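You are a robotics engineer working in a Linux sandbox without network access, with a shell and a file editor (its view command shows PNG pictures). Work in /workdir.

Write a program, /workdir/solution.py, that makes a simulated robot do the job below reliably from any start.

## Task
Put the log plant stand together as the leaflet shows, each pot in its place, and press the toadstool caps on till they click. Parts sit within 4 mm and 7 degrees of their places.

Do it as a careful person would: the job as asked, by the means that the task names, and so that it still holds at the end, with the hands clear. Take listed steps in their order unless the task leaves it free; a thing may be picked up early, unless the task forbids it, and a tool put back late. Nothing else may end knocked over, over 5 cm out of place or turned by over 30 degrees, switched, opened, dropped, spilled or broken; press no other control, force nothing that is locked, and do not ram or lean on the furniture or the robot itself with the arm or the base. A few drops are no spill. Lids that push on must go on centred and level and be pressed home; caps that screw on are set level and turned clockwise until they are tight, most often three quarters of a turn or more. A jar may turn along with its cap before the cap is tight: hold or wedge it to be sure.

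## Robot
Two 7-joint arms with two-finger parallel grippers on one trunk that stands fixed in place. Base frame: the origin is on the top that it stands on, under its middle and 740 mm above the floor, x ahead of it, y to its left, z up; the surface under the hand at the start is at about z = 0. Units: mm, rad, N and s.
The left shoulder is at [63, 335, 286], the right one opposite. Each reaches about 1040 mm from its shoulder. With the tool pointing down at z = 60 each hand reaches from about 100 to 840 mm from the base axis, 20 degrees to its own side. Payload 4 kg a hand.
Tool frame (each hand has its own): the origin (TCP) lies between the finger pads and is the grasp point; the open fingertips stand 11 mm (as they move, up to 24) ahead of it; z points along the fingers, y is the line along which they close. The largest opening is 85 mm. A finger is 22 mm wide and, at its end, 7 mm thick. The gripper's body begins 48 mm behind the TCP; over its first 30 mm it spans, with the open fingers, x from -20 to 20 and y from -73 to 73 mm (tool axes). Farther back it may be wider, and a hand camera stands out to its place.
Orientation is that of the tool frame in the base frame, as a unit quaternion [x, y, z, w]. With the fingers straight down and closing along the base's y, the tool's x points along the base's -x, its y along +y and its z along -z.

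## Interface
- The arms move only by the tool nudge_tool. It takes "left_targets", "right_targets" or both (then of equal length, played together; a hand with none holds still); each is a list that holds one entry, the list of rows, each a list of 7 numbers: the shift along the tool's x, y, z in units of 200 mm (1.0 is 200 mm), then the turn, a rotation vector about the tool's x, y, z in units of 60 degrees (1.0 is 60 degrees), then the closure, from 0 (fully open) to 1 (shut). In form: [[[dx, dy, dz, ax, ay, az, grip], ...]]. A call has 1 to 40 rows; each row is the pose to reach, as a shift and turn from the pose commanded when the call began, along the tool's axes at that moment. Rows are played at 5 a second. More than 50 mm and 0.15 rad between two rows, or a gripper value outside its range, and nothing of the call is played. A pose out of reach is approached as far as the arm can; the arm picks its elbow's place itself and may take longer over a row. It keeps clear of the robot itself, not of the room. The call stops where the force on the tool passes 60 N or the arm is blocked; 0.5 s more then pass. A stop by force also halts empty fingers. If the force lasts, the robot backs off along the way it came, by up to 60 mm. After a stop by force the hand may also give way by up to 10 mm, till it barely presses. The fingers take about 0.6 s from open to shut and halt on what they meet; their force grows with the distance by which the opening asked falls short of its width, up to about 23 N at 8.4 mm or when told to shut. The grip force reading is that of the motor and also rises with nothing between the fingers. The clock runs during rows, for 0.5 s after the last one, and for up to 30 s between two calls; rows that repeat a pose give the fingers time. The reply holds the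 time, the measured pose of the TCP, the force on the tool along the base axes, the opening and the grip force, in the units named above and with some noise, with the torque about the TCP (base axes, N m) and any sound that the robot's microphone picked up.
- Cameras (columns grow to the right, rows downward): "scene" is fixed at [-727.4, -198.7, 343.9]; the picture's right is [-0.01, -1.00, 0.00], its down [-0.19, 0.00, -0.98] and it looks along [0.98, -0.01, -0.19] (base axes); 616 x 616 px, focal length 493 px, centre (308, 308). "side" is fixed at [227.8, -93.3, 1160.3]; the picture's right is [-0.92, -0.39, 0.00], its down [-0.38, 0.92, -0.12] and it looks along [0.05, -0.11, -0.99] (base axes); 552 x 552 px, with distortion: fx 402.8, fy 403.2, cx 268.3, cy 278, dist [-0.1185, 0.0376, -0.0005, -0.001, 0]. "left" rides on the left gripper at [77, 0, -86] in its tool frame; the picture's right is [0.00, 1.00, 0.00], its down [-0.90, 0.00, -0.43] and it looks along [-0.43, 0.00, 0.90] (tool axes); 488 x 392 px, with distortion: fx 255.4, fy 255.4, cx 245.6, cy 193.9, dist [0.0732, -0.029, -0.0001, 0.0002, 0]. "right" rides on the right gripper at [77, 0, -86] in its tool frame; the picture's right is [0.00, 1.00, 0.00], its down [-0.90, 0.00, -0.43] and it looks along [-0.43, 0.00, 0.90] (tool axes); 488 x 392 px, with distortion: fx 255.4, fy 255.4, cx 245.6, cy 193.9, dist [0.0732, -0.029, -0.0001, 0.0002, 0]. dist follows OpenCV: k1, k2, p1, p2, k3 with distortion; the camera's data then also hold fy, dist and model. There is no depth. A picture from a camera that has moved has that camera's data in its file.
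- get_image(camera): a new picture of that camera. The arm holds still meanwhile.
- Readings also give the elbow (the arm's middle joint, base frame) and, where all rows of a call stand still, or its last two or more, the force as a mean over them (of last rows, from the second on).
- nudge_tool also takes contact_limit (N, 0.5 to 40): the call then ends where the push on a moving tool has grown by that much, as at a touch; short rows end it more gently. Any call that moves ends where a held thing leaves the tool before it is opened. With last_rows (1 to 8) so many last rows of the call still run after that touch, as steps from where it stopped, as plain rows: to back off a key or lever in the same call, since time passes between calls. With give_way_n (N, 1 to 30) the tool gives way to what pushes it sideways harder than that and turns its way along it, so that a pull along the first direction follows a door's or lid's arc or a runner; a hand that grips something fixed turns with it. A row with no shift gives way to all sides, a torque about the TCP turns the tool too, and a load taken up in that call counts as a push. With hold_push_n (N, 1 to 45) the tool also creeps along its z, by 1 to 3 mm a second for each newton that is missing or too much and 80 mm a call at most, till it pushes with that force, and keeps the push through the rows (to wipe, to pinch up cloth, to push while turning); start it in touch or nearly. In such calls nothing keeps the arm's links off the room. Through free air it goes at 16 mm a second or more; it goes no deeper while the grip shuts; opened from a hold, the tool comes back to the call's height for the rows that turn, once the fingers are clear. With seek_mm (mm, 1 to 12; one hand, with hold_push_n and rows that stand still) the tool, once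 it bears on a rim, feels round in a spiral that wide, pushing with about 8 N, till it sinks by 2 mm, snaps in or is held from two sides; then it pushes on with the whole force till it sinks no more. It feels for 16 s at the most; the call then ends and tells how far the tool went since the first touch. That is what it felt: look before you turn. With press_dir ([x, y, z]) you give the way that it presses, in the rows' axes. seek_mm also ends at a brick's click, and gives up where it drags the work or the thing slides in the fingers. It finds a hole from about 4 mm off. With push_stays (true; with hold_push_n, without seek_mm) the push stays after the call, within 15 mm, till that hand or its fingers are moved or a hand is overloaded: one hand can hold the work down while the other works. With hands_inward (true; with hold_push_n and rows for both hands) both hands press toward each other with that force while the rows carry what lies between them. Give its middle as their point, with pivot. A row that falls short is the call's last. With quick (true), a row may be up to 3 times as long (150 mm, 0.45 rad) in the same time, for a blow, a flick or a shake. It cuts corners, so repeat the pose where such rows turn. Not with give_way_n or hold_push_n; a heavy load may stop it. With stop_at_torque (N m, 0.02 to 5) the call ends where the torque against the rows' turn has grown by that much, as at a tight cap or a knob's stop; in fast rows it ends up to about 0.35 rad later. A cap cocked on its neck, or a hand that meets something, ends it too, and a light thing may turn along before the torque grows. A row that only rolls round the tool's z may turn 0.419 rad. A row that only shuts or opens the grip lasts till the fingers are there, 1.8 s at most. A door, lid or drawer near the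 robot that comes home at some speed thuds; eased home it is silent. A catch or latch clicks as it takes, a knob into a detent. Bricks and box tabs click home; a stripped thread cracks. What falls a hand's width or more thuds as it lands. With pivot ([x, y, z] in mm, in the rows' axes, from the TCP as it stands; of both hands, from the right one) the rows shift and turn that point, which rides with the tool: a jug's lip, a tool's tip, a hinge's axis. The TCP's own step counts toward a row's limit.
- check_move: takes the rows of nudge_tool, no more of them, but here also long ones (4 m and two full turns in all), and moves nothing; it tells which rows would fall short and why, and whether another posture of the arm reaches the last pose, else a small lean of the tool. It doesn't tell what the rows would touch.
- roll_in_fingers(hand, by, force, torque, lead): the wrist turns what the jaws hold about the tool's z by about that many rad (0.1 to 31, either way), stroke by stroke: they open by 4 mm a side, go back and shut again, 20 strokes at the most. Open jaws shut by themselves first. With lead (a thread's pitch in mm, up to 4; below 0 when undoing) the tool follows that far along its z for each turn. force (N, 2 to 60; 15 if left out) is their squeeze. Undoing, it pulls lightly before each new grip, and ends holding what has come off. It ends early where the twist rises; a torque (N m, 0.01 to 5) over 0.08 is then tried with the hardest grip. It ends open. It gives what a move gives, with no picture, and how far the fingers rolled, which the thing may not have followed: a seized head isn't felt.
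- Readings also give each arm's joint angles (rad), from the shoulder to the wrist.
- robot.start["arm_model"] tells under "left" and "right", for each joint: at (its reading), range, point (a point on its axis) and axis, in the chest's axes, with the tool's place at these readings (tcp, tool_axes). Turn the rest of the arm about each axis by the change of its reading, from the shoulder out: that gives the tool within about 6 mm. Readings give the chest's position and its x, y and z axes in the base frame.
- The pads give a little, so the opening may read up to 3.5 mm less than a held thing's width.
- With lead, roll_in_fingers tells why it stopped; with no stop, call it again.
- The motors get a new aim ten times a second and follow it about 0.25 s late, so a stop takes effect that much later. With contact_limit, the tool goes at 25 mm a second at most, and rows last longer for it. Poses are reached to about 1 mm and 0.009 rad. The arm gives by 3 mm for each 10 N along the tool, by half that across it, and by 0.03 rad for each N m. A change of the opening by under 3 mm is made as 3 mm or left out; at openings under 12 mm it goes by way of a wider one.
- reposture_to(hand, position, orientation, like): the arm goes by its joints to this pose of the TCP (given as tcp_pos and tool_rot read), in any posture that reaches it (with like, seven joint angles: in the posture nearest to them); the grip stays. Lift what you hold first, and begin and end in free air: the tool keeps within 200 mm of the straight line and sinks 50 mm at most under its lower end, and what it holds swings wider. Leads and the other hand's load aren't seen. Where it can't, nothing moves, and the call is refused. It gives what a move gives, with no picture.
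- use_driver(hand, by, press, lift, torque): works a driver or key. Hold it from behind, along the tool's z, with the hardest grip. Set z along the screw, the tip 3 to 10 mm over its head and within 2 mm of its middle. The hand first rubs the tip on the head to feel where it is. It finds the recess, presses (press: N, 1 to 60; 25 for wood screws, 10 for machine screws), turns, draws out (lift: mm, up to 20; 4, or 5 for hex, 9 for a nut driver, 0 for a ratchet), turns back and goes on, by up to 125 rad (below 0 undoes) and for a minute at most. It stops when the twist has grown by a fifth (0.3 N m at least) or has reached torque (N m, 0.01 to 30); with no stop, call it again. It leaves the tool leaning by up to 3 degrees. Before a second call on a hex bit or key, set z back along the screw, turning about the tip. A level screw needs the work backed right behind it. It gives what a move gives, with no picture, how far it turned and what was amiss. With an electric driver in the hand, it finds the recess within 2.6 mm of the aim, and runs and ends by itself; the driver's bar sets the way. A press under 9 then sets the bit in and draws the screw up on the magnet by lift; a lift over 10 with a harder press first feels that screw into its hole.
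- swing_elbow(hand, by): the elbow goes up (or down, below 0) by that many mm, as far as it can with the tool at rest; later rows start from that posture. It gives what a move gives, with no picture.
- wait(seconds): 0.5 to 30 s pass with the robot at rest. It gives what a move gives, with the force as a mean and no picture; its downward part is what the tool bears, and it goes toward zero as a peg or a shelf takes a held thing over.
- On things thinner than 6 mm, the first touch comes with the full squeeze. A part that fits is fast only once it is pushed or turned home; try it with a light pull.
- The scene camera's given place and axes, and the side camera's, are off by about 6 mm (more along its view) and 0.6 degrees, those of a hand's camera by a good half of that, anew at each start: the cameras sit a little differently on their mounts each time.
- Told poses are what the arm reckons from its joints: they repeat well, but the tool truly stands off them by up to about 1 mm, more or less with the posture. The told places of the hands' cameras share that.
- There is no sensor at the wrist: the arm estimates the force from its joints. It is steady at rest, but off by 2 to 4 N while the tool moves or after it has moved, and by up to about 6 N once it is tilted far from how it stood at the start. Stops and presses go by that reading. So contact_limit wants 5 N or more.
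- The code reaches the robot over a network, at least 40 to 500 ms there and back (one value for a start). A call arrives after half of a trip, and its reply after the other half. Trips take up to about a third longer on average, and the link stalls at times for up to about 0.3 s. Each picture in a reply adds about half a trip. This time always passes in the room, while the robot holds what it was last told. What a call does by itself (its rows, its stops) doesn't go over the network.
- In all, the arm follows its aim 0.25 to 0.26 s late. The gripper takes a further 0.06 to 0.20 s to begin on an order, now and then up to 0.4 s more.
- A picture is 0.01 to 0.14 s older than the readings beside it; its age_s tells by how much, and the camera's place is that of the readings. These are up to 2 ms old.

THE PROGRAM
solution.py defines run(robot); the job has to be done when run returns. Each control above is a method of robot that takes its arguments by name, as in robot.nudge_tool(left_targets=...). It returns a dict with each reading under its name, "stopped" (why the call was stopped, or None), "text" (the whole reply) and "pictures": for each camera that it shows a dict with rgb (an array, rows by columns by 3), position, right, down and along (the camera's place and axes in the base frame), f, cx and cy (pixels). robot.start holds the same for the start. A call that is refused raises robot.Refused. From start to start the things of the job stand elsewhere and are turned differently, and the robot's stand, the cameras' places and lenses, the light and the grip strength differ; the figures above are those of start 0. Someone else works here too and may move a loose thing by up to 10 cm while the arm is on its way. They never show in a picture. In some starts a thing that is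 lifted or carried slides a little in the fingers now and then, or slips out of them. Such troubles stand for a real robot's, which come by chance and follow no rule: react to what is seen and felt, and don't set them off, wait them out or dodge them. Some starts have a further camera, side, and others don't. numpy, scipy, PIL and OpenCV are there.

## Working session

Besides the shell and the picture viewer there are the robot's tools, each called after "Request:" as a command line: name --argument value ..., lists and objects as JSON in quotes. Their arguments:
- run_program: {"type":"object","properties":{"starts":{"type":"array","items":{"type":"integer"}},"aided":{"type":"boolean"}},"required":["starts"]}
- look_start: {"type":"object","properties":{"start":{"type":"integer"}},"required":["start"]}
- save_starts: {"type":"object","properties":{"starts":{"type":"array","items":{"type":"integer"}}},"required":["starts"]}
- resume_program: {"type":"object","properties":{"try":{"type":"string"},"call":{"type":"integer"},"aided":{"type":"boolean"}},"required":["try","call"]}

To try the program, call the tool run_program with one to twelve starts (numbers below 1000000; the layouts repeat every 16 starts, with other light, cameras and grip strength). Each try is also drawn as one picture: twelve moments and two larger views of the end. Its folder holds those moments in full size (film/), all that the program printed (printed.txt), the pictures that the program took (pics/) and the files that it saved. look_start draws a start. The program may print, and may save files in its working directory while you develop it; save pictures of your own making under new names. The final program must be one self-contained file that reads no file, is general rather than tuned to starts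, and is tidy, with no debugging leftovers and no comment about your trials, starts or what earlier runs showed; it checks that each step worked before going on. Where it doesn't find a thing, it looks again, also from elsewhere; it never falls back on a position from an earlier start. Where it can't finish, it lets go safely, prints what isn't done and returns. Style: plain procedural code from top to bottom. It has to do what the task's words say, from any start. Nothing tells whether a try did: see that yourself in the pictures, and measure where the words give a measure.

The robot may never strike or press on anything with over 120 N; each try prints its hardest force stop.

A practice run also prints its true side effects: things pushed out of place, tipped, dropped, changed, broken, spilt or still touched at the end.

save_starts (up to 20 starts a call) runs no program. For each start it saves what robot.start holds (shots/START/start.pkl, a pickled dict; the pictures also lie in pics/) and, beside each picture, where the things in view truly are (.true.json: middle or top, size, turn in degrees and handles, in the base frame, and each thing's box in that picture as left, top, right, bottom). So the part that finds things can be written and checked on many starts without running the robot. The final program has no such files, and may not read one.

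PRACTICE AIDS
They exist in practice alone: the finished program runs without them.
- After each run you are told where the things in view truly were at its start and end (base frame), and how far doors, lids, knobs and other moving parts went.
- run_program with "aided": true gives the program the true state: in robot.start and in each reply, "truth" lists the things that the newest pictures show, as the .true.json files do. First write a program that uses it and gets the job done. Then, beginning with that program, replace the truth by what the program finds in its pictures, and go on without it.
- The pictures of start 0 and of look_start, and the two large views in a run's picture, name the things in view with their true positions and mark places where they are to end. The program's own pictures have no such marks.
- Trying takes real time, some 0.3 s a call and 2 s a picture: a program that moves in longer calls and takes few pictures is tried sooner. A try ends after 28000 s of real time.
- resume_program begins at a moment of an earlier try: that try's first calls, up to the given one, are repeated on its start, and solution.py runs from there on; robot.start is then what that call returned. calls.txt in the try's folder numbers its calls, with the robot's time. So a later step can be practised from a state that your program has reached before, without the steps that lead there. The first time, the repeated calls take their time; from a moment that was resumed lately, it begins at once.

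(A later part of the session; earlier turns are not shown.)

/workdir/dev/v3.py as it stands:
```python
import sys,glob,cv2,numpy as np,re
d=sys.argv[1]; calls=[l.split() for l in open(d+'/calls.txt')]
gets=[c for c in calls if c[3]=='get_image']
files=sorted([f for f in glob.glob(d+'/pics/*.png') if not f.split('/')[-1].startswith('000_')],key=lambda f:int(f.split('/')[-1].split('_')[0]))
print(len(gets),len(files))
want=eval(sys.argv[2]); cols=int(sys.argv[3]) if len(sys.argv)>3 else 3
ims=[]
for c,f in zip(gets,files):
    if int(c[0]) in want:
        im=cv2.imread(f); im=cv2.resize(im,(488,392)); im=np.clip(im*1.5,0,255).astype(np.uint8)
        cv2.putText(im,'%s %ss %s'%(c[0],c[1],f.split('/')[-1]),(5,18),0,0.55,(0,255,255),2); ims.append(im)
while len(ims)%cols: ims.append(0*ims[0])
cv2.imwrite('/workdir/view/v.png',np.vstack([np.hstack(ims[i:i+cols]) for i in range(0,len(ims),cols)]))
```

View /workdir/view/v.png

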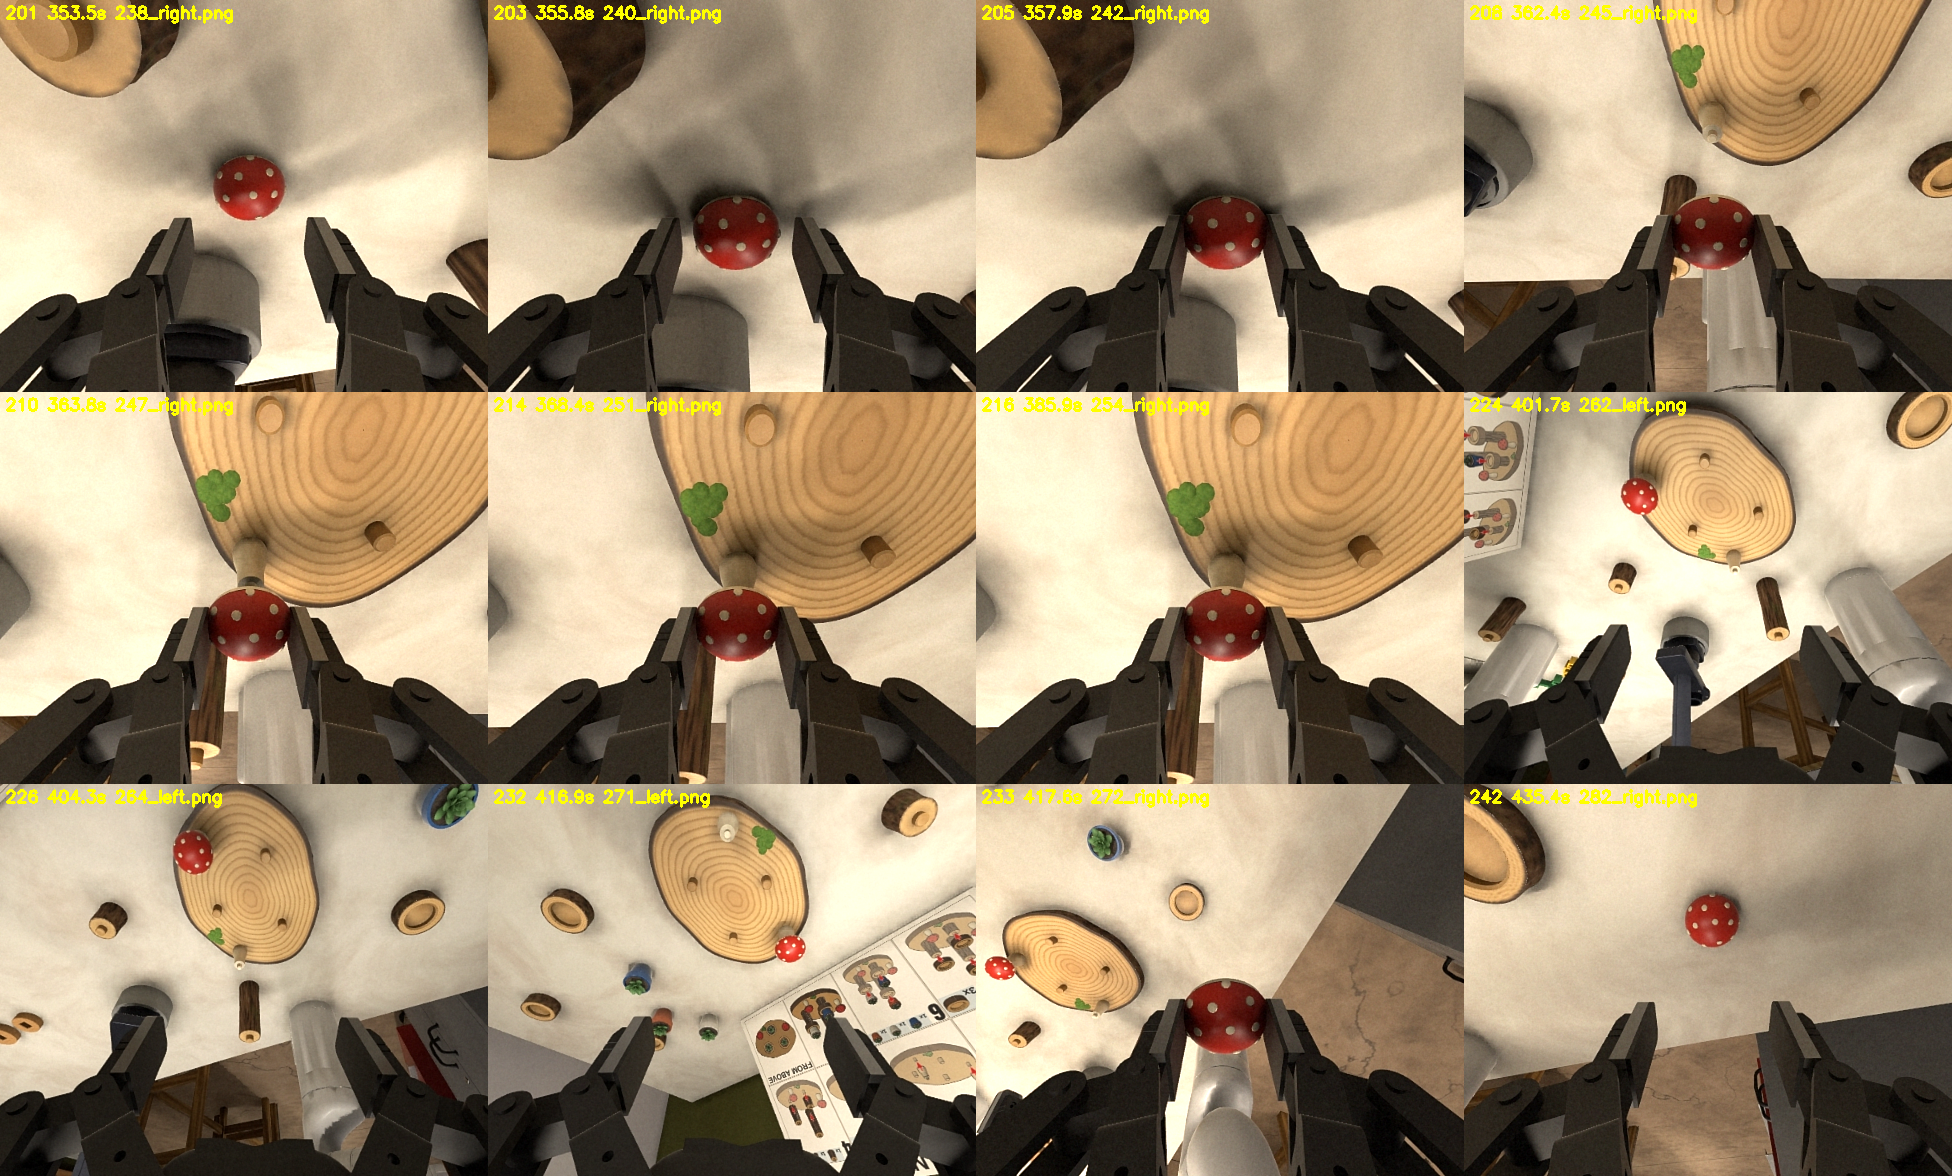

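```bash
cd /workdir; awk '$2>515 && $2<800' runs/024_start124/calls.txt | awk '{printf "%s:%s:%s  ", $1,$2,substr($4,1,3)} END{print ""}'; python dev/v3.py runs/024_start124 "[257,259,263,266,272,285,294,296,300,303]+list(range(304,345))" 5
```

```text
299:516.4:nud  300:516.7:get  301:517.9:nud  302:519.2:nud  303:519.4:get  304:522.5:rep  305:524.4:rep  306:526.1:rep  307:528.7:rep  308:531.2:rep  309:533.6:rep  310:536.0:rep  311:538.5:rep  312:541.0:rep  313:543.5:rep  314:545.0:rep  315:546.1:rep  316:546.4:get  317:547.7:nud  318:547.9:get  319:550.7:nud  320:550.9:get  321:552.4:nud  322:552.6:get  323:554.2:nud  324:555.7:rep  325:557.9:rep  326:560.0:rep  327:562.1:rep  328:562.4:get  329:563.6:nud  330:563.9:get  331:565.0:nud  332:567.7:nud  333:569.0:nud  334:569.3:get  335:571.0:nud  336:572.3:nud  337:572.5:get  338:574.8:nud  339:577.4:rep  340:579.9:rep  341:580.1:get  342:581.5:nud  343:581.7:get  344:584.6:nud  345:584.8:get  346:586.7:nud  347:586.9:get  348:588.4:nud  349:590.9:rep  350:592.2:rep  351:594.2:rep  352:596.9:wai  353:599.3:rep  354:601.4:rep  355:603.2:rep  356:605.7:rep  357:605.9:get  358:607.9:rep  359:608.1:get  360:611.0:rep  361:612.5:rep  362:614.4:rep  363:616.5:rep  364:616.7:get  365:619.2:rep  366:619.4:get  367:622.4:rep  368:625.1:rep  369:625.4:get  370:627.3:rep  371:629.2:rep  372:629.4:get  373:631.8:rep  374:634.1:rep  375:634.3:get  376:636.5:rep  377:638.6:rep  378:638.8:get  379:641.1:rep  380:643.2:rep  381:643.4:get  382:645.4:rep  383:647.3:rep  384:647.5:get  385:649.5:rep  386:649.7:get  387:652.4:rep  388:652.6:get  389:654.9:rep  390:656.9:rep  391:657.1:get  392:659.7:rep  393:659.9:get  394:662.1:rep  395:664.1:rep  396:664.3:get  397:667.0:rep  398:667.2:get  399:669.5:rep  400:671.4:rep  401:671.6:get  402:674.0:rep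  403:676.1:rep  404:676.4:get  405:678.4:rep  406:678.6:get  407:681.7:rep  408:684.5:rep  409:687.2:rep  410:687.4:get  411:689.6:rep  412:691.6:rep  413:691.8:get  414:694.4:rep  415:696.6:rep  416:696.8:get  417:707.9:rep  418:709.9:rep  419:710.1:get  420:713.1:rep  421:716.1:rep  422:719.0:rep  423:719.3:get  424:721.3:rep  425:721.5:get  426:728.5:nud  427:731.0:rep  428:733.4:rep  429:736.0:rep  430:736.2:get  431:738.2:nud  432:738.4:get  433:740.9:nud  434:741.1:get  435:743.0:nud  436:743.2:get  437:745.0:nud  438:745.2:get  439:748.6:rep  440:751.0:rep  441:753.3:rep  442:755.5:rep  443:757.5:rep  444:759.7:rep  445:761.0:nud  446:763.7:nud  447:765.0:nud  448:766.3:nud  449:766.5:get  450:769.5:rep  451:771.4:rep  452:774.3:rep  453:776.1:rep  454:777.9:rep  455:778.1:get  456:779.3:nud  457:779.5:get  458:782.5:nud  459:782.7:get  460:784.7:nud  461:784.9:get  462:786.5:nud  463:789.4:rep  464:792.1:rep  465:792.3:get  466:793.6:nud  467:793.8:get  468:794.9:nud  469:797.5:nud  470:798.8:nud  471:799.1:get  
719 719
```

View /workdir/view/v.png

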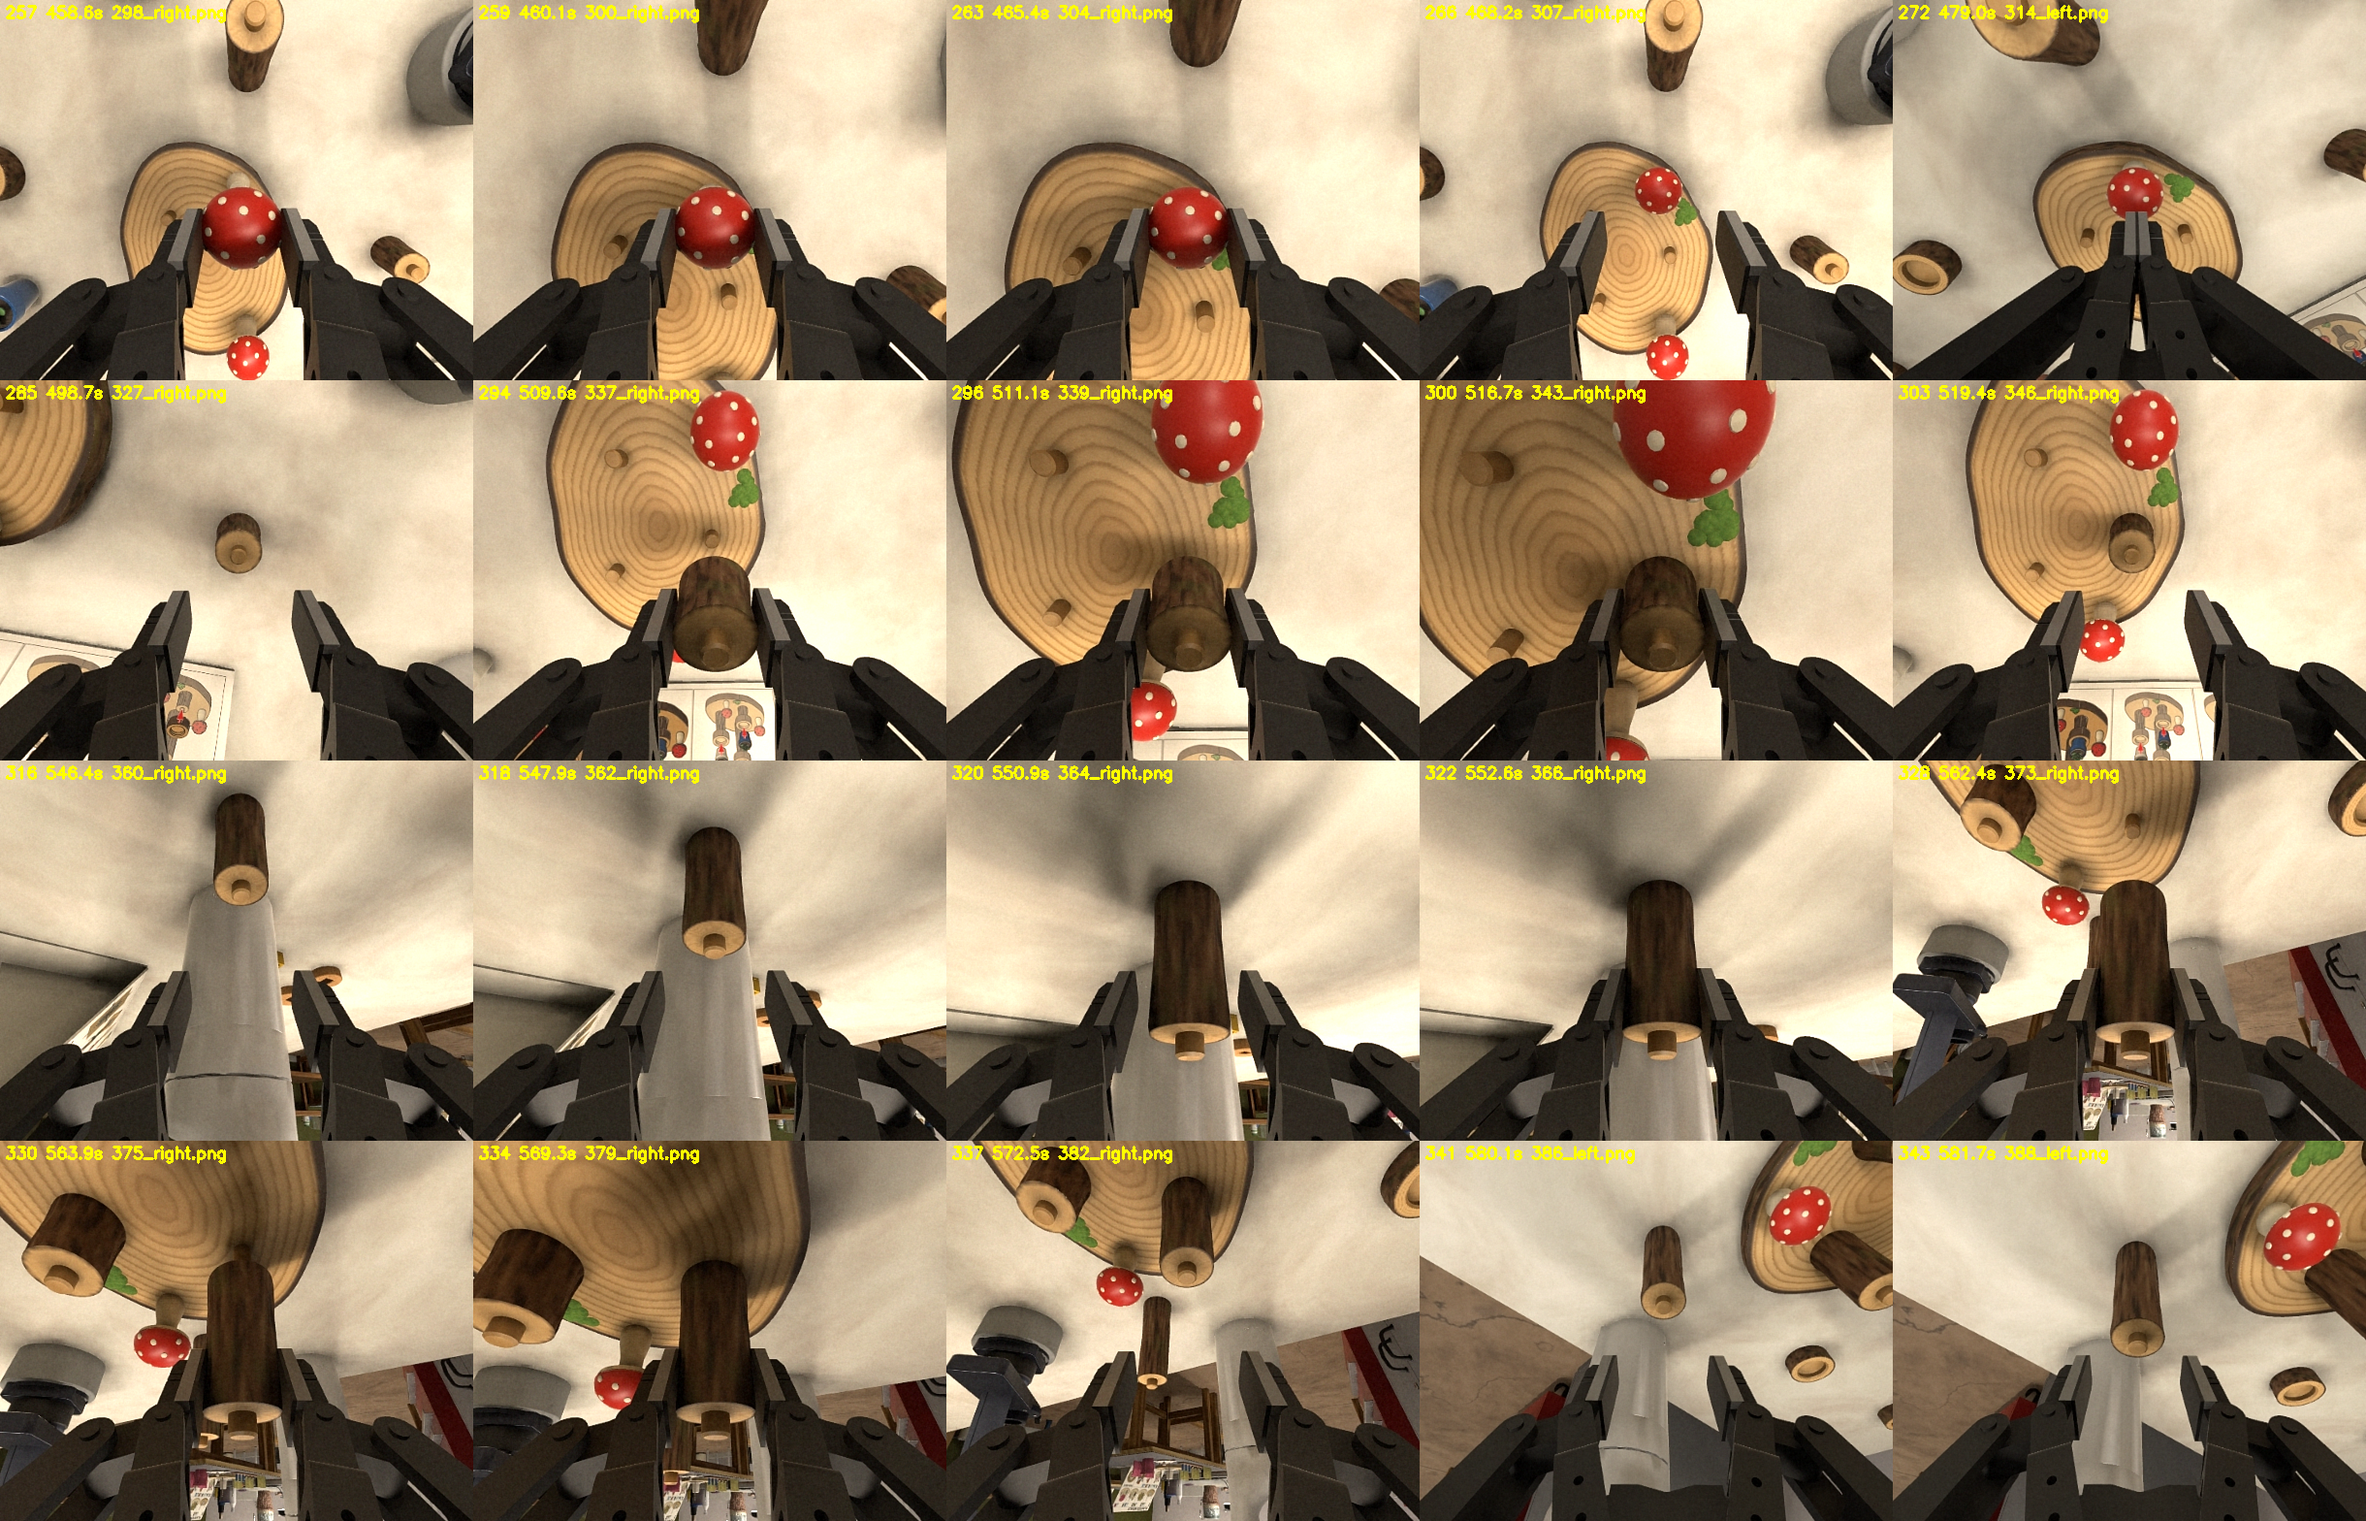

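```bash
cd /workdir; python dev/v3.py runs/024_start124 "[347,357,359,364,419,423,425,430,432]" 3
```

```text
719 719
```

View /workdir/view/v.png

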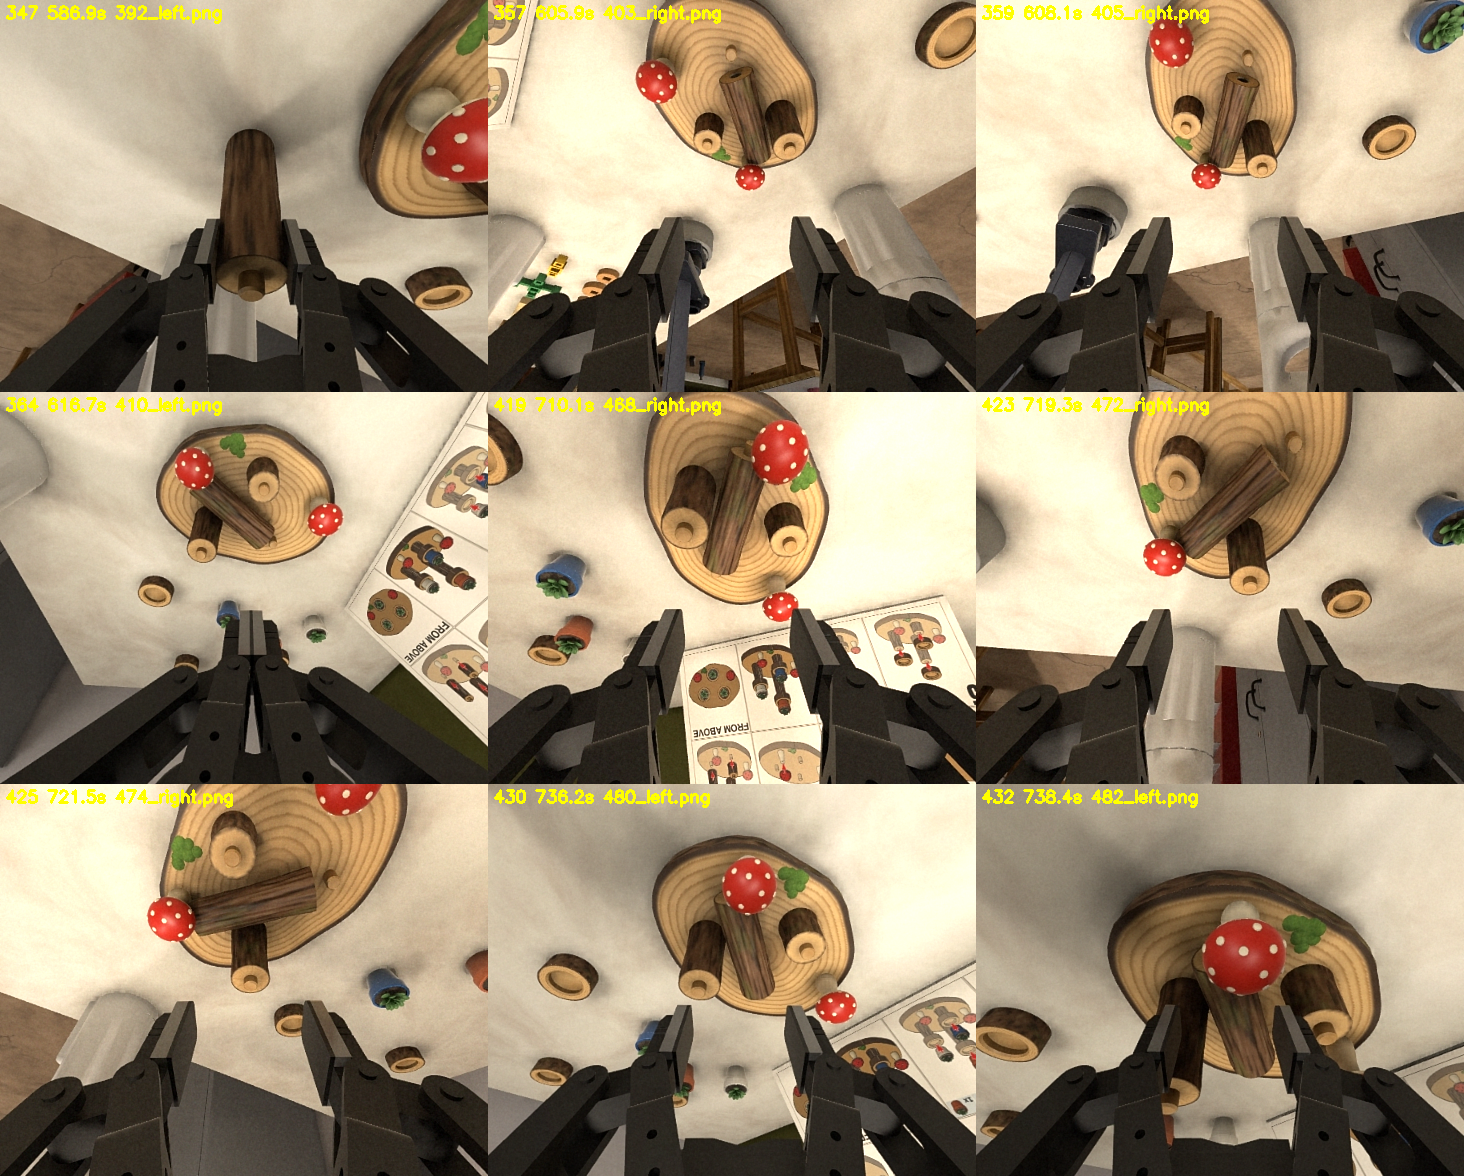

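```bash
cd /workdir; python dev/v3.py runs/024_start124 "[434,436,438,449,455,457,459,461,465]" 3
```

```text
719 719
```

View /workdir/view/v.png

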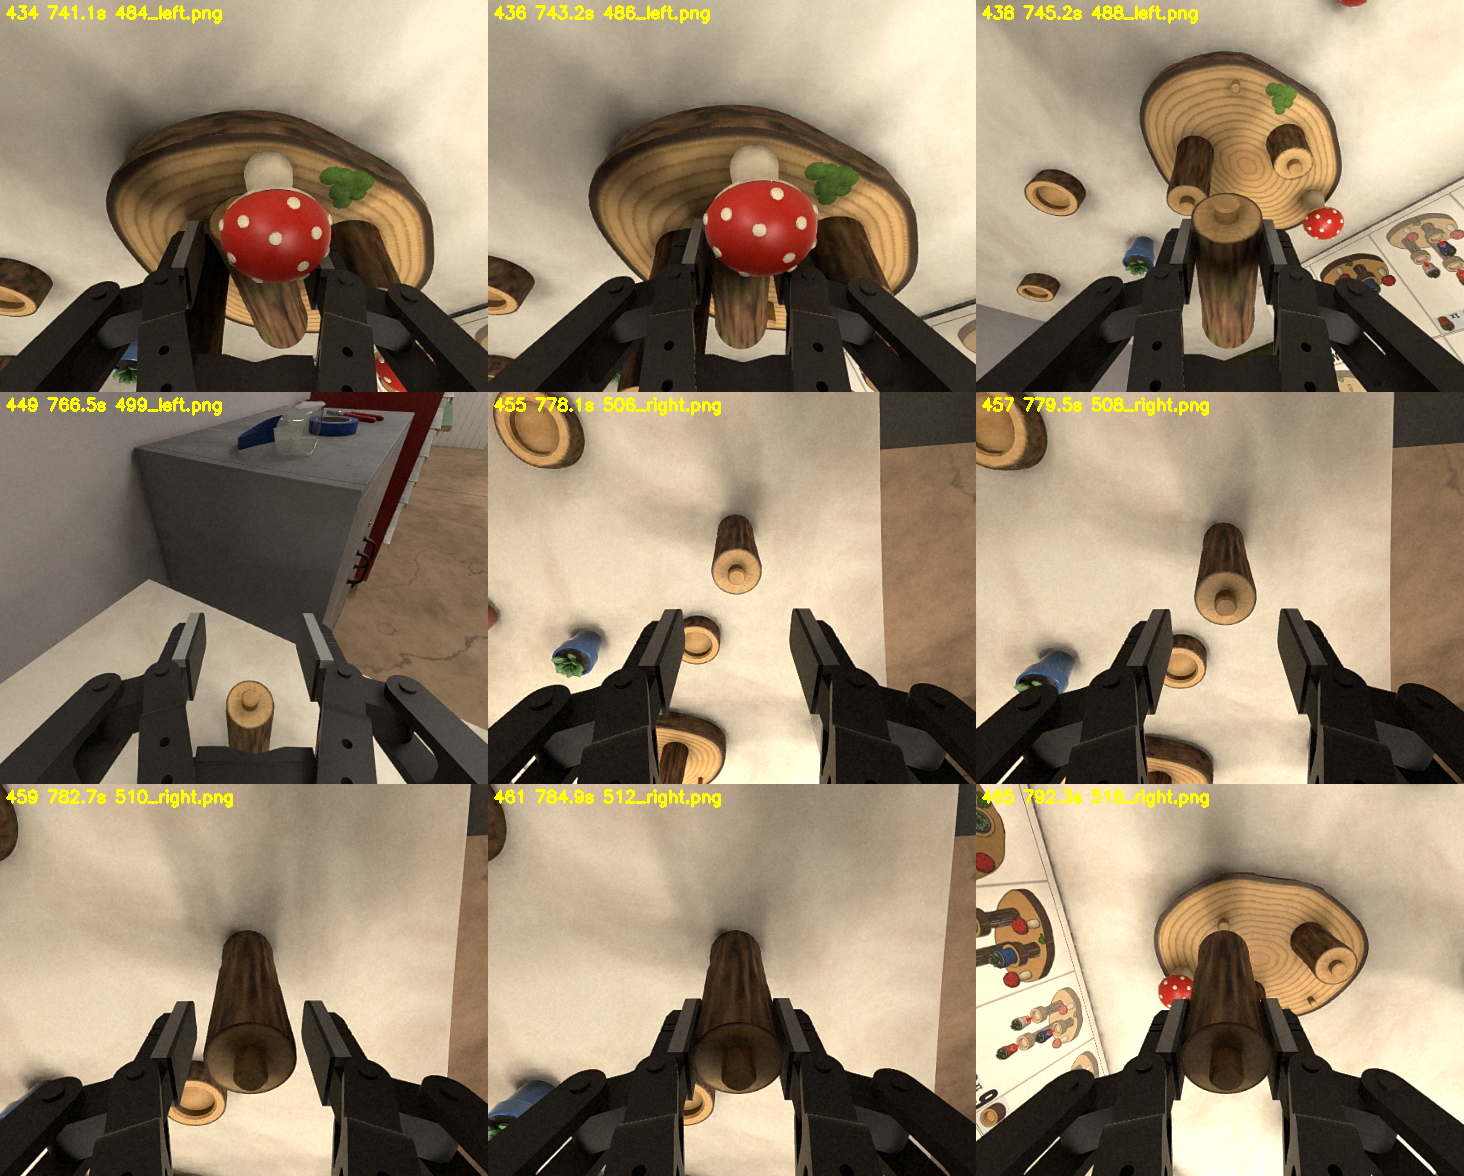

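```bash
cd /workdir; cat dev/world.py dev/mc.py dev/mcs.sh dev/inj.py dev/rp.py
```

```text
import sys; sys.path.insert(0,'/workdir/dev')
from common import *
import glob,types
def build(files=None):
    src=''.join(open(f).read() for f in sorted(files or glob.glob('/workdir/src/p*.py')))
    m=types.ModuleType('S'); open('/tmp/S_build.py','w').write(src); exec(compile(src,'/tmp/S_build.py','exec'),m.__dict__); return m
KIND={'toadstool stalk':'stalk','toadstool cap':'cap','log saucer':'saucer'}
def true_job(S,n):
    s=load(n); T=truth(n); NS=types.SimpleNamespace
    job=NS(arms={h:S.make_arm(s,h) for h in S.HANDS},parts=[],floor=45,wall_doubt=0.01,clicks=0,unease=0)
    for h,a in job.arms.items(): a.q=np.array(s[h+'_joint angles'])
    for t in T:
        c=t['centre']; k=KIND.get(t['name'],t['name'])
        if 'leaflet' in k:
            job.leaflet=np.array([c[0],c[1],np.radians(t['yaw'])]); a=np.radians(-45 if abs(t['yaw']+45)<10 else -90)
            job.wall=np.array([c[0]-120*np.sin(a),c[1]+120*np.cos(a),a])
        elif 'slab' in k: job.slab=np.array([c[0],c[1],np.radians(t['yaw'])])
        elif k in S.SHAPES: job.parts.append(NS(kind=k,foot=np.array([c[0],c[1],0.]),axis=S.UP.copy(),step=None))
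    return job
"""Monte Carlo of the planner and the job's logic with a kinematic mock: python mc.py first last [drop probability]"""
import sys; sys.path.insert(0,'/workdir/dev')
from world import *
import time,copy,traceback
NS=types.SimpleNamespace
np.set_printoptions(linewidth=220,suppress=True,precision=2)
def simulate(seed,pdrop,verbose=False,S=None):
    S=S or build(); n=seed%16; rng=np.random.default_rng(seed+1000); UP=S.UP
    W=true_job(S,n); start=load(n); ev=[]; st=NS(t=0.,moved=False,drop_in=None,minc=99,push=None)
    W.parts=[S.make_part(p.kind,p.foot) for p in W.parts]
    say=lambda *a:(ev.append(' '.join(map(str,a))),verbose and print(*a))
    victim=None if rng.random()<0.3 else W.parts[rng.integers(13)]
    def room(part,W=W):
        b=np.array(S.part_balls(part)); c=b[:,:3]
        but=[part]+([W.slab] if S.floor_of(part)>10 else [])
        y=S.in_frame(W.wall,c)[:,1]
        return (np.minimum.reduce([S.to_work(W,c,but),S.to_room(W,c)+W.wall_doubt*300,S.to_robot(W,c),y+800])-b[:,3]).min()
    def shove():
        for k in range(200):
            d=rng.uniform(40,100)*S.ring(1,rng.uniform(0,7))[0]
            if victim is None:
                old=W.slab; W.slab=old+[d[0],d[1],rng.normal(0,0.05)]
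                rim=S.on_table(W.slab,S.slab_outline()[0]*1.08,10)
                if min(min(S.to_slab(W,p.foot)-S.SHAPES[p.kind]['radius'] for p in W.parts),S.to_work(W,rim,[W.slab]).min(),S.to_room(W,rim).min(),S.to_robot(W,rim).min())>5: return say('SLAB moved',old,W.slab)
                W.slab=old
            else:
                old=victim.foot; victim.foot=old+d
                if room(victim)>8: return say('moved',victim.kind,old,victim.foot)
                victim.foot=old
    def land(kind,xy,axis,far):
        for k in range(300):
            if axis is None:
                rests=list(S.SHAPES[kind]['rests'])[1:]; tilt=0 if rng.random()<0.25 else np.radians(rests[rng.integers(len(rests))])
                ax=np.sin(tilt)*S.ring(1,rng.uniform(0,7))[0]+np.cos(tilt)*UP
            else: ax=axis
            mid=np.append(xy+rng.normal(0,(12+k)*(far>0)+k/3,2),0); z=27*(S.to_slab(W,mid)<-5)
            p=S.make_part(kind,mid-ax*[1,1,0]*S.SHAPES[kind]['height']/2+(z+S.foot_height(kind,ax))*UP,ax)
            if room(p)>0: break
        if far and z==0:
            lying=abs(ax[2])<0.5; way=np.cross(UP,ax)*rng.choice([-1,1]) if lying else S.ring(1,rng.uniform(0,7))[0]
            for k in range(int(rng.exponential(100 if lying else 40)/2)):
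                p.foot=p.foot+2*way
                if room(p)<0: p.foot=p.foot-2*way; break
        W.parts.append(p); say('  lands',kind,S.middle_of(p).round(),'tilt',round(np.degrees(np.arccos(ax[2]))),'room',round(room(p)))
    def set_q(job,arm,q):
        st.t+=np.abs(q-arm.q).max()/0.33
        arm.q=q; tcp,rot=(a[0] for a in S.forward(arm,q)[:2]); arm.position,arm.rot=tcp,rot
    def maybe_drop(job,arm):
        if arm.held is not None and st.drop_in is not None:
            st.drop_in-=1
            if st.drop_in<0:
                st.drop_in=None; arm.gap=0; say('DROP',arm.held.kind,arm.position.round()); land(arm.held.kind,arm.position[:2],None,1); return True
    def slide(job,arm,position=None,tool=None,closure=None,step=40,dwell=0,**o):
        position=arm.aim if position is None else position; tool=arm.aim_rot if tool is None else tool
        q=arm.q; a=arm.position
        for t in np.linspace(0,1,2+int(np.linalg.norm(position-a)/25))[1:]: q,ok=S.follow(arm,q,a+t*(position-a),tool)
        if not ok[0] or S.joint_room(arm,q)[0]<0: say('UNREACHED',position,q)
        up=position[2]-a[2]
        set_q(job,arm,q[0]); arm.aim,arm.aim_rot=position,tool; st.t+=1.5
        if step==3 and o.get('contact_limit')==8:
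            p=min([p for p in W.parts if p.step is None],key=lambda p:S.to_part(a*[1,1,0]+UP*(S.floor_of(p)+8),p)); W.parts=[x for x in W.parts if x is not p]
            say('PUSH',p.kind,S.middle_of(p).round(),(position-a).round()); land(p.kind,(S.middle_of(p)+(position-a)*55/65)[:2],p.axis,0)
        if closure is not None:
            arm.closure=closure; arm.gap=85*(1-closure)
            if closure==1 and st.taking is not None:
                p=st.taking; st.taking=None; arm.gap=S.SHAPES[p.kind]['width']; W.parts=[x for x in W.parts if x is not p]
                st.drop_in=rng.choice([0,0,0,1,2]) if rng.random()<pdrop else None
        if arm.held is None and arm.gap==0 and o.get('contact_limit')==10: job.clicks+=1
        lost=up>30 and arm.gap>3 and maybe_drop(job,arm)
        return dict(stopped='the held thing left the tool' if lost else None,text='')
    def run_path(job,arm,path):
        arm.clear_z=0; balls=S.hand_balls(arm.gap,arm.held)
        for q in path:
            W.arms=job.arms; W.floor=0; qs=S.between(arm.q,q,0.05); c=S.clearance(W,arm,qs,balls).min()
            st.minc=min(st.minc,c)
            if c<-5:
                k=S.clearance(W,arm,qs,balls).argmin(); one=qs[k:k+1]; tc,tl=S.forward(arm,one)[:2]
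                say('NEAR',arm.hand,round(c),'at',k,len(qs),'hand',S.hand_clearance(W,tc,tl,balls,0).round(),'alone',S.arm_clearance(W,arm,one,balls,True).round(),'apart',S.arms_apart(arm,one,balls,S.other_arm(W,arm)).round(),tc.round(),[f.name for f in traceback.extract_stack()[-5:-1]])
            set_q(job,arm,q); arm.aim,arm.aim_rot=arm.position,arm.rot; st.t+=1.5
            if maybe_drop(job,arm): raise S.Setback('left the hand')
        return True
    def sync(job):
        job.slab=W.slab.copy(); job.parts=[]
        for p in W.parts:
            k=copy.copy(p); k.true=p; job.parts.append(k)
    def get_bearings(job):
        job.leaflet,job.wall=W.leaflet,W.wall; job.wall_doubt=0.01; job.slab=W.slab.copy()
        for h in (300,170):
            for arm in job.arms.values():
                v=S.look_round(job,[arm],S.on_table(job.slab,(0,0),27),h)
                if len(v)<3: say('cal views',arm.hand,h,len(v))
            sync(job); job.floor=45
        if victim is None: shove(); sync(job)
    def take_stock(job):
        v=S.look_round(job,job.arms.values(),S.on_table(job.slab,(0,0),70),340,tilt=-0.3)
        if not v: raise S.Setback('no camera gets to the slab')
        clicked={p.step for p in job.parts if p.clicked}
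        sync(job)
        for p in job.parts: p.clicked=p.step in clicked
        job.vain_searches=9; job.stale=False
    def sight(job,arm,part,**k):
        t=getattr(part,'true',None)
        if t is victim and t is not None and not st.moved: st.moved=True; shove()
        t=min([p for p in W.parts if p.kind==part.kind and (p.step is None)==(part.step is None)],key=lambda p:np.linalg.norm(S.middle_of(p)-S.middle_of(part)))
        if np.linalg.norm(S.middle_of(t)-S.middle_of(part))>12 or t.axis@part.axis<0.95: raise S.Setback('not where it was')
        part.foot,part.axis=t.foot,t.axis; st.taking=t if sys._getframe(1).f_code.co_name=='take' else None
        return True
    st.taking=None; st.stuck=0
    real_release=S.release
    def release(job,arm):
        h=S.held_part(arm); last=job.parts[-1]; st.drop_in=None
        if last.step is not None: W.parts.append(S.make_part(h.kind,last.foot,UP,last.step))
        else:
            lean=np.degrees(np.arccos(np.clip(h.axis[2],-1,1))); sh=S.SHAPES[h.kind]
            tip=68 if h.kind in('cap','saucer') else np.degrees(np.arctan2(sh['profile'][0][0],sh['height']*0.45))-3
            say('SETDOWN',h.kind,S.middle_of(h).round(),'lean',round(lean),'tool',round(np.degrees(np.arccos(np.clip(-arm.rot[2,2],-1,1)))))
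            t=np.radians(0 if lean<tip else list(sh['rests'])[-1]); land(h.kind,S.middle_of(h)[:2],np.sin(t)*S.unit(h.axis*[1,1,0]+[1e-6,0,0])+np.cos(t)*UP,0)
        real_release(job,arm)
    def fit_held(job,arm,view,freedom):
        p=S.held_part(arm); p.edges=p.merit=1; return p
    def take_readings(job,reply):
        if reply is start:
            real_tr(job,reply); st.job=job
    real_tr=S.take_readings; real_fp=S.find_path; stats=NS(fail=0,n=0)
    def find_path(job,arm,goal,alone=False):
        t=time.time(); p=real_fp(job,arm,goal,alone); stats.n+=1; stats.fail+=p is None
        if p is None and time.time()-t>0.1:
            say('nopath',arm.hand,alone,arm.q,goal)
            pickle.dump((n,job.parts,job.slab,job.floor,{h:(a.q,a.gap,a.held) for h,a in job.arms.items()},arm.hand,goal,alone),open('/tmp/nopath.pkl','ab'))
        return p
    real_fetch=S.fetch
    def fetch(job,step):
        st.taking=None
        if verbose: print('fetch',step,S.STEPS[step])
        try: return real_fetch(job,step)
        except S.Setback as e:
            if 'no hand' in str(e):
                j=NS(**{k:v for k,v in vars(job).items() if k!='robot'}); pickle.dump((j,step),open('/tmp/stuck/%d.pkl'%seed,'wb'))
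                st.stuck+=1
                if st.stuck>=3: job.unease=99
            raise
    new=dict(slide=slide,run_path=run_path,get_bearings=get_bearings,take_stock=take_stock,sight=sight,release=release,fit_held=fit_held,take_readings=take_readings,
             look=lambda job,c:NS(),track_slab=lambda *a:0,is_seated=lambda *a:True,make_model=lambda p:None,find_path=find_path,fetch=fetch,
             print=lambda *a:say(*a))
    old={k:S.__dict__.get(k) for k in new}; S.__dict__.update(new); t=time.process_time()
    try: S.run(NS(start=start,wait=lambda seconds:None,Refused=KeyError))
    except Exception: say('CRASH',traceback.format_exc())
    S.__dict__.update(old)
    order=[p.step for p in W.parts if p.step is not None]
    ok=ev[-1].startswith('The plant') and sorted(order)==list(range(13))
    print('OK  ' if ok else 'FAIL',seed,'t %.0f cpu %.0f minc %.0f paths %d/%d'%(st.t,time.process_time()-t,st.minc,stats.fail,stats.n),*['%s %d'%(k,sum(e.startswith(k) for e in ev)) for k in('DROP','SETDOWN','PUSH','Setback: no','Setback: there','NEAR','UNREACHED','SLAB')],flush=True)
    if not ok or any(e.startswith(('NEAR','UNREACHED')) for e in ev):
        for e in ev[:40]: print('        ',e)
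    return st.job,ok
if __name__=='__main__':
    S=build()
    for seed in range(int(sys.argv[1]),int(sys.argv[2])): simulate(seed,float(sys.argv[3]),len(sys.argv)>4,S)
#!/bin/bash
# mcs.sh pdrop seeds...
export OMP_NUM_THREADS=1 OPENBLAS_NUM_THREADS=1
p=$1; shift
printf "%s\n" "$@" | xargs -P2 -I{} sh -c "python /workdir/dev/mc.py {} \$(({}+1)) $p"


# ---------------- forced drops
I=SimpleNamespace(R=None,left=3,p=0.3,kinds={'saucer':1.3,'cap':1.3})
_run_path=run_path
def run_path(job,arm,path):
    if I.R is None: I.R=np.random.default_rng(int(job.robot.start['pictures']['left']['rgb'].sum()))
    R=I.R
    if not(G.stage=='seat' and arm.held is not None and I.left>0 and R.random()<I.p*I.kinds.get(arm.held.kind,0.8)): return _run_path(job,arm,path)
    I.left-=1; kind=arm.held.kind
    qs=np.vstack([between(a,b,0.05) for a,b in zip([arm.q]+path,path)]); f=max(0,R.uniform(-0.3,0.7)); k=int(f*len(qs))
    if k>2:
        ends=np.cumsum([len(between(a,b,0.05)) for a,b in zip([arm.q]+path,path)])
        _run_path(job,arm,[p for p,e in zip(path,ends) if e<k]+[qs[k]])
    for k in range(12):
        lean=R.uniform(0.5,1.2) if kind in('cap','saucer') else R.uniform(0.2,0.6)
        turn=np.array([0,lean*R.choice([-1,1,1]),0]); q=arm.q; good=True
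        for s in np.linspace(0,1,7)[1:]:
            q,ok=follow(arm,q,arm.aim,arm.aim_rot@Rotation.from_rotvec(s*turn).as_matrix())
            good&=bool(ok[0] and joint_room(arm,q)[0]>0.1 and clearance(job,arm,q,hand_balls(85,arm.held))[0]>10)
        if good: slide(job,arm,arm.aim,arm.aim_rot@Rotation.from_rotvec(turn).as_matrix()); break
    print('INJECT',kind,middle_of(held_part(arm)).round(),'lean',np.degrees(np.arccos(held_part(arm).axis[2])).round())
    slide(job,arm,closure=0); slide(job,arm,closure=1)
    raise Setback('injected drop of the '+kind)
"""replay of logs written by dev/spy.py"""
import sys; sys.path.insert(0,'/workdir/dev')
from world import *
import time
NS=types.SimpleNamespace
np.set_printoptions(linewidth=220,suppress=True,precision=2)
def rlog(run):
    L=pickle.load(open(f'/workdir/runs/{run}/log.pkl','rb'))
    num=lambda f:int(f.split('/')[-1].split('_')[0])
    F=sorted([f for f in glob.glob(f'/workdir/runs/{run}/pics/*.png') if num(f)>0],key=num)[-len(L):]
    for f,e in zip(F,L): e['file']=f; e['pic'].pop('rgb',None); e['run']=run
    return L
def rgb_of(e): return np.ascontiguousarray(cv2.imread(e['file'])[...,::-1])
def new_job(S,run):
    n=int(run.split('start')[1].split('_')[0])%16
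    job=true_job(S,n); job.random=np.random.default_rng(0)
    if not hasattr(S,'_models'): S._models={k:S.make_model(v['profile']) for k,v in S.SHAPES.items()}
    job.models=S._models; return job
def restore(S,job,e):
    st=pickle.loads(e['state']); job.parts,job.slab,job.leaflet,job.wall=st['parts'],st['slab'],st['leaflet'],st['wall']
    for h,a in job.arms.items(): a.__dict__.update(st['arms'][h])
    S.take_readings(job,e['read'])
def view_at(S,job,e,like=None):
    restore(S,job,e)
    if like is not None:
        st=pickle.loads(like['state'])
        for h,a in job.arms.items(): a.mount,a.white=st['arms'][h]['mount'],st['arms'][h]['white']
    job.robot=NS(get_image=lambda camera:dict(text='',pictures={camera:dict(e['pic'],rgb=rgb_of(e))}))
    return S.look(job,e['cam'])
def draw(S,job,im,v,p,col=(0,255,255),Z=1):
    fr=S.frames_of(p.axis); pts,_=S.outlines(job.models[p.kind],(v.eye-p.foot)@fr)
    for q in (S.project(v,pts@fr.T+p.foot)+0.5)*Z-0.5:
        if np.abs(q).max()<3000: cv2.circle(im,tuple(np.int32(q*16)),8*Z,col,-1,cv2.LINE_AA,4)
```

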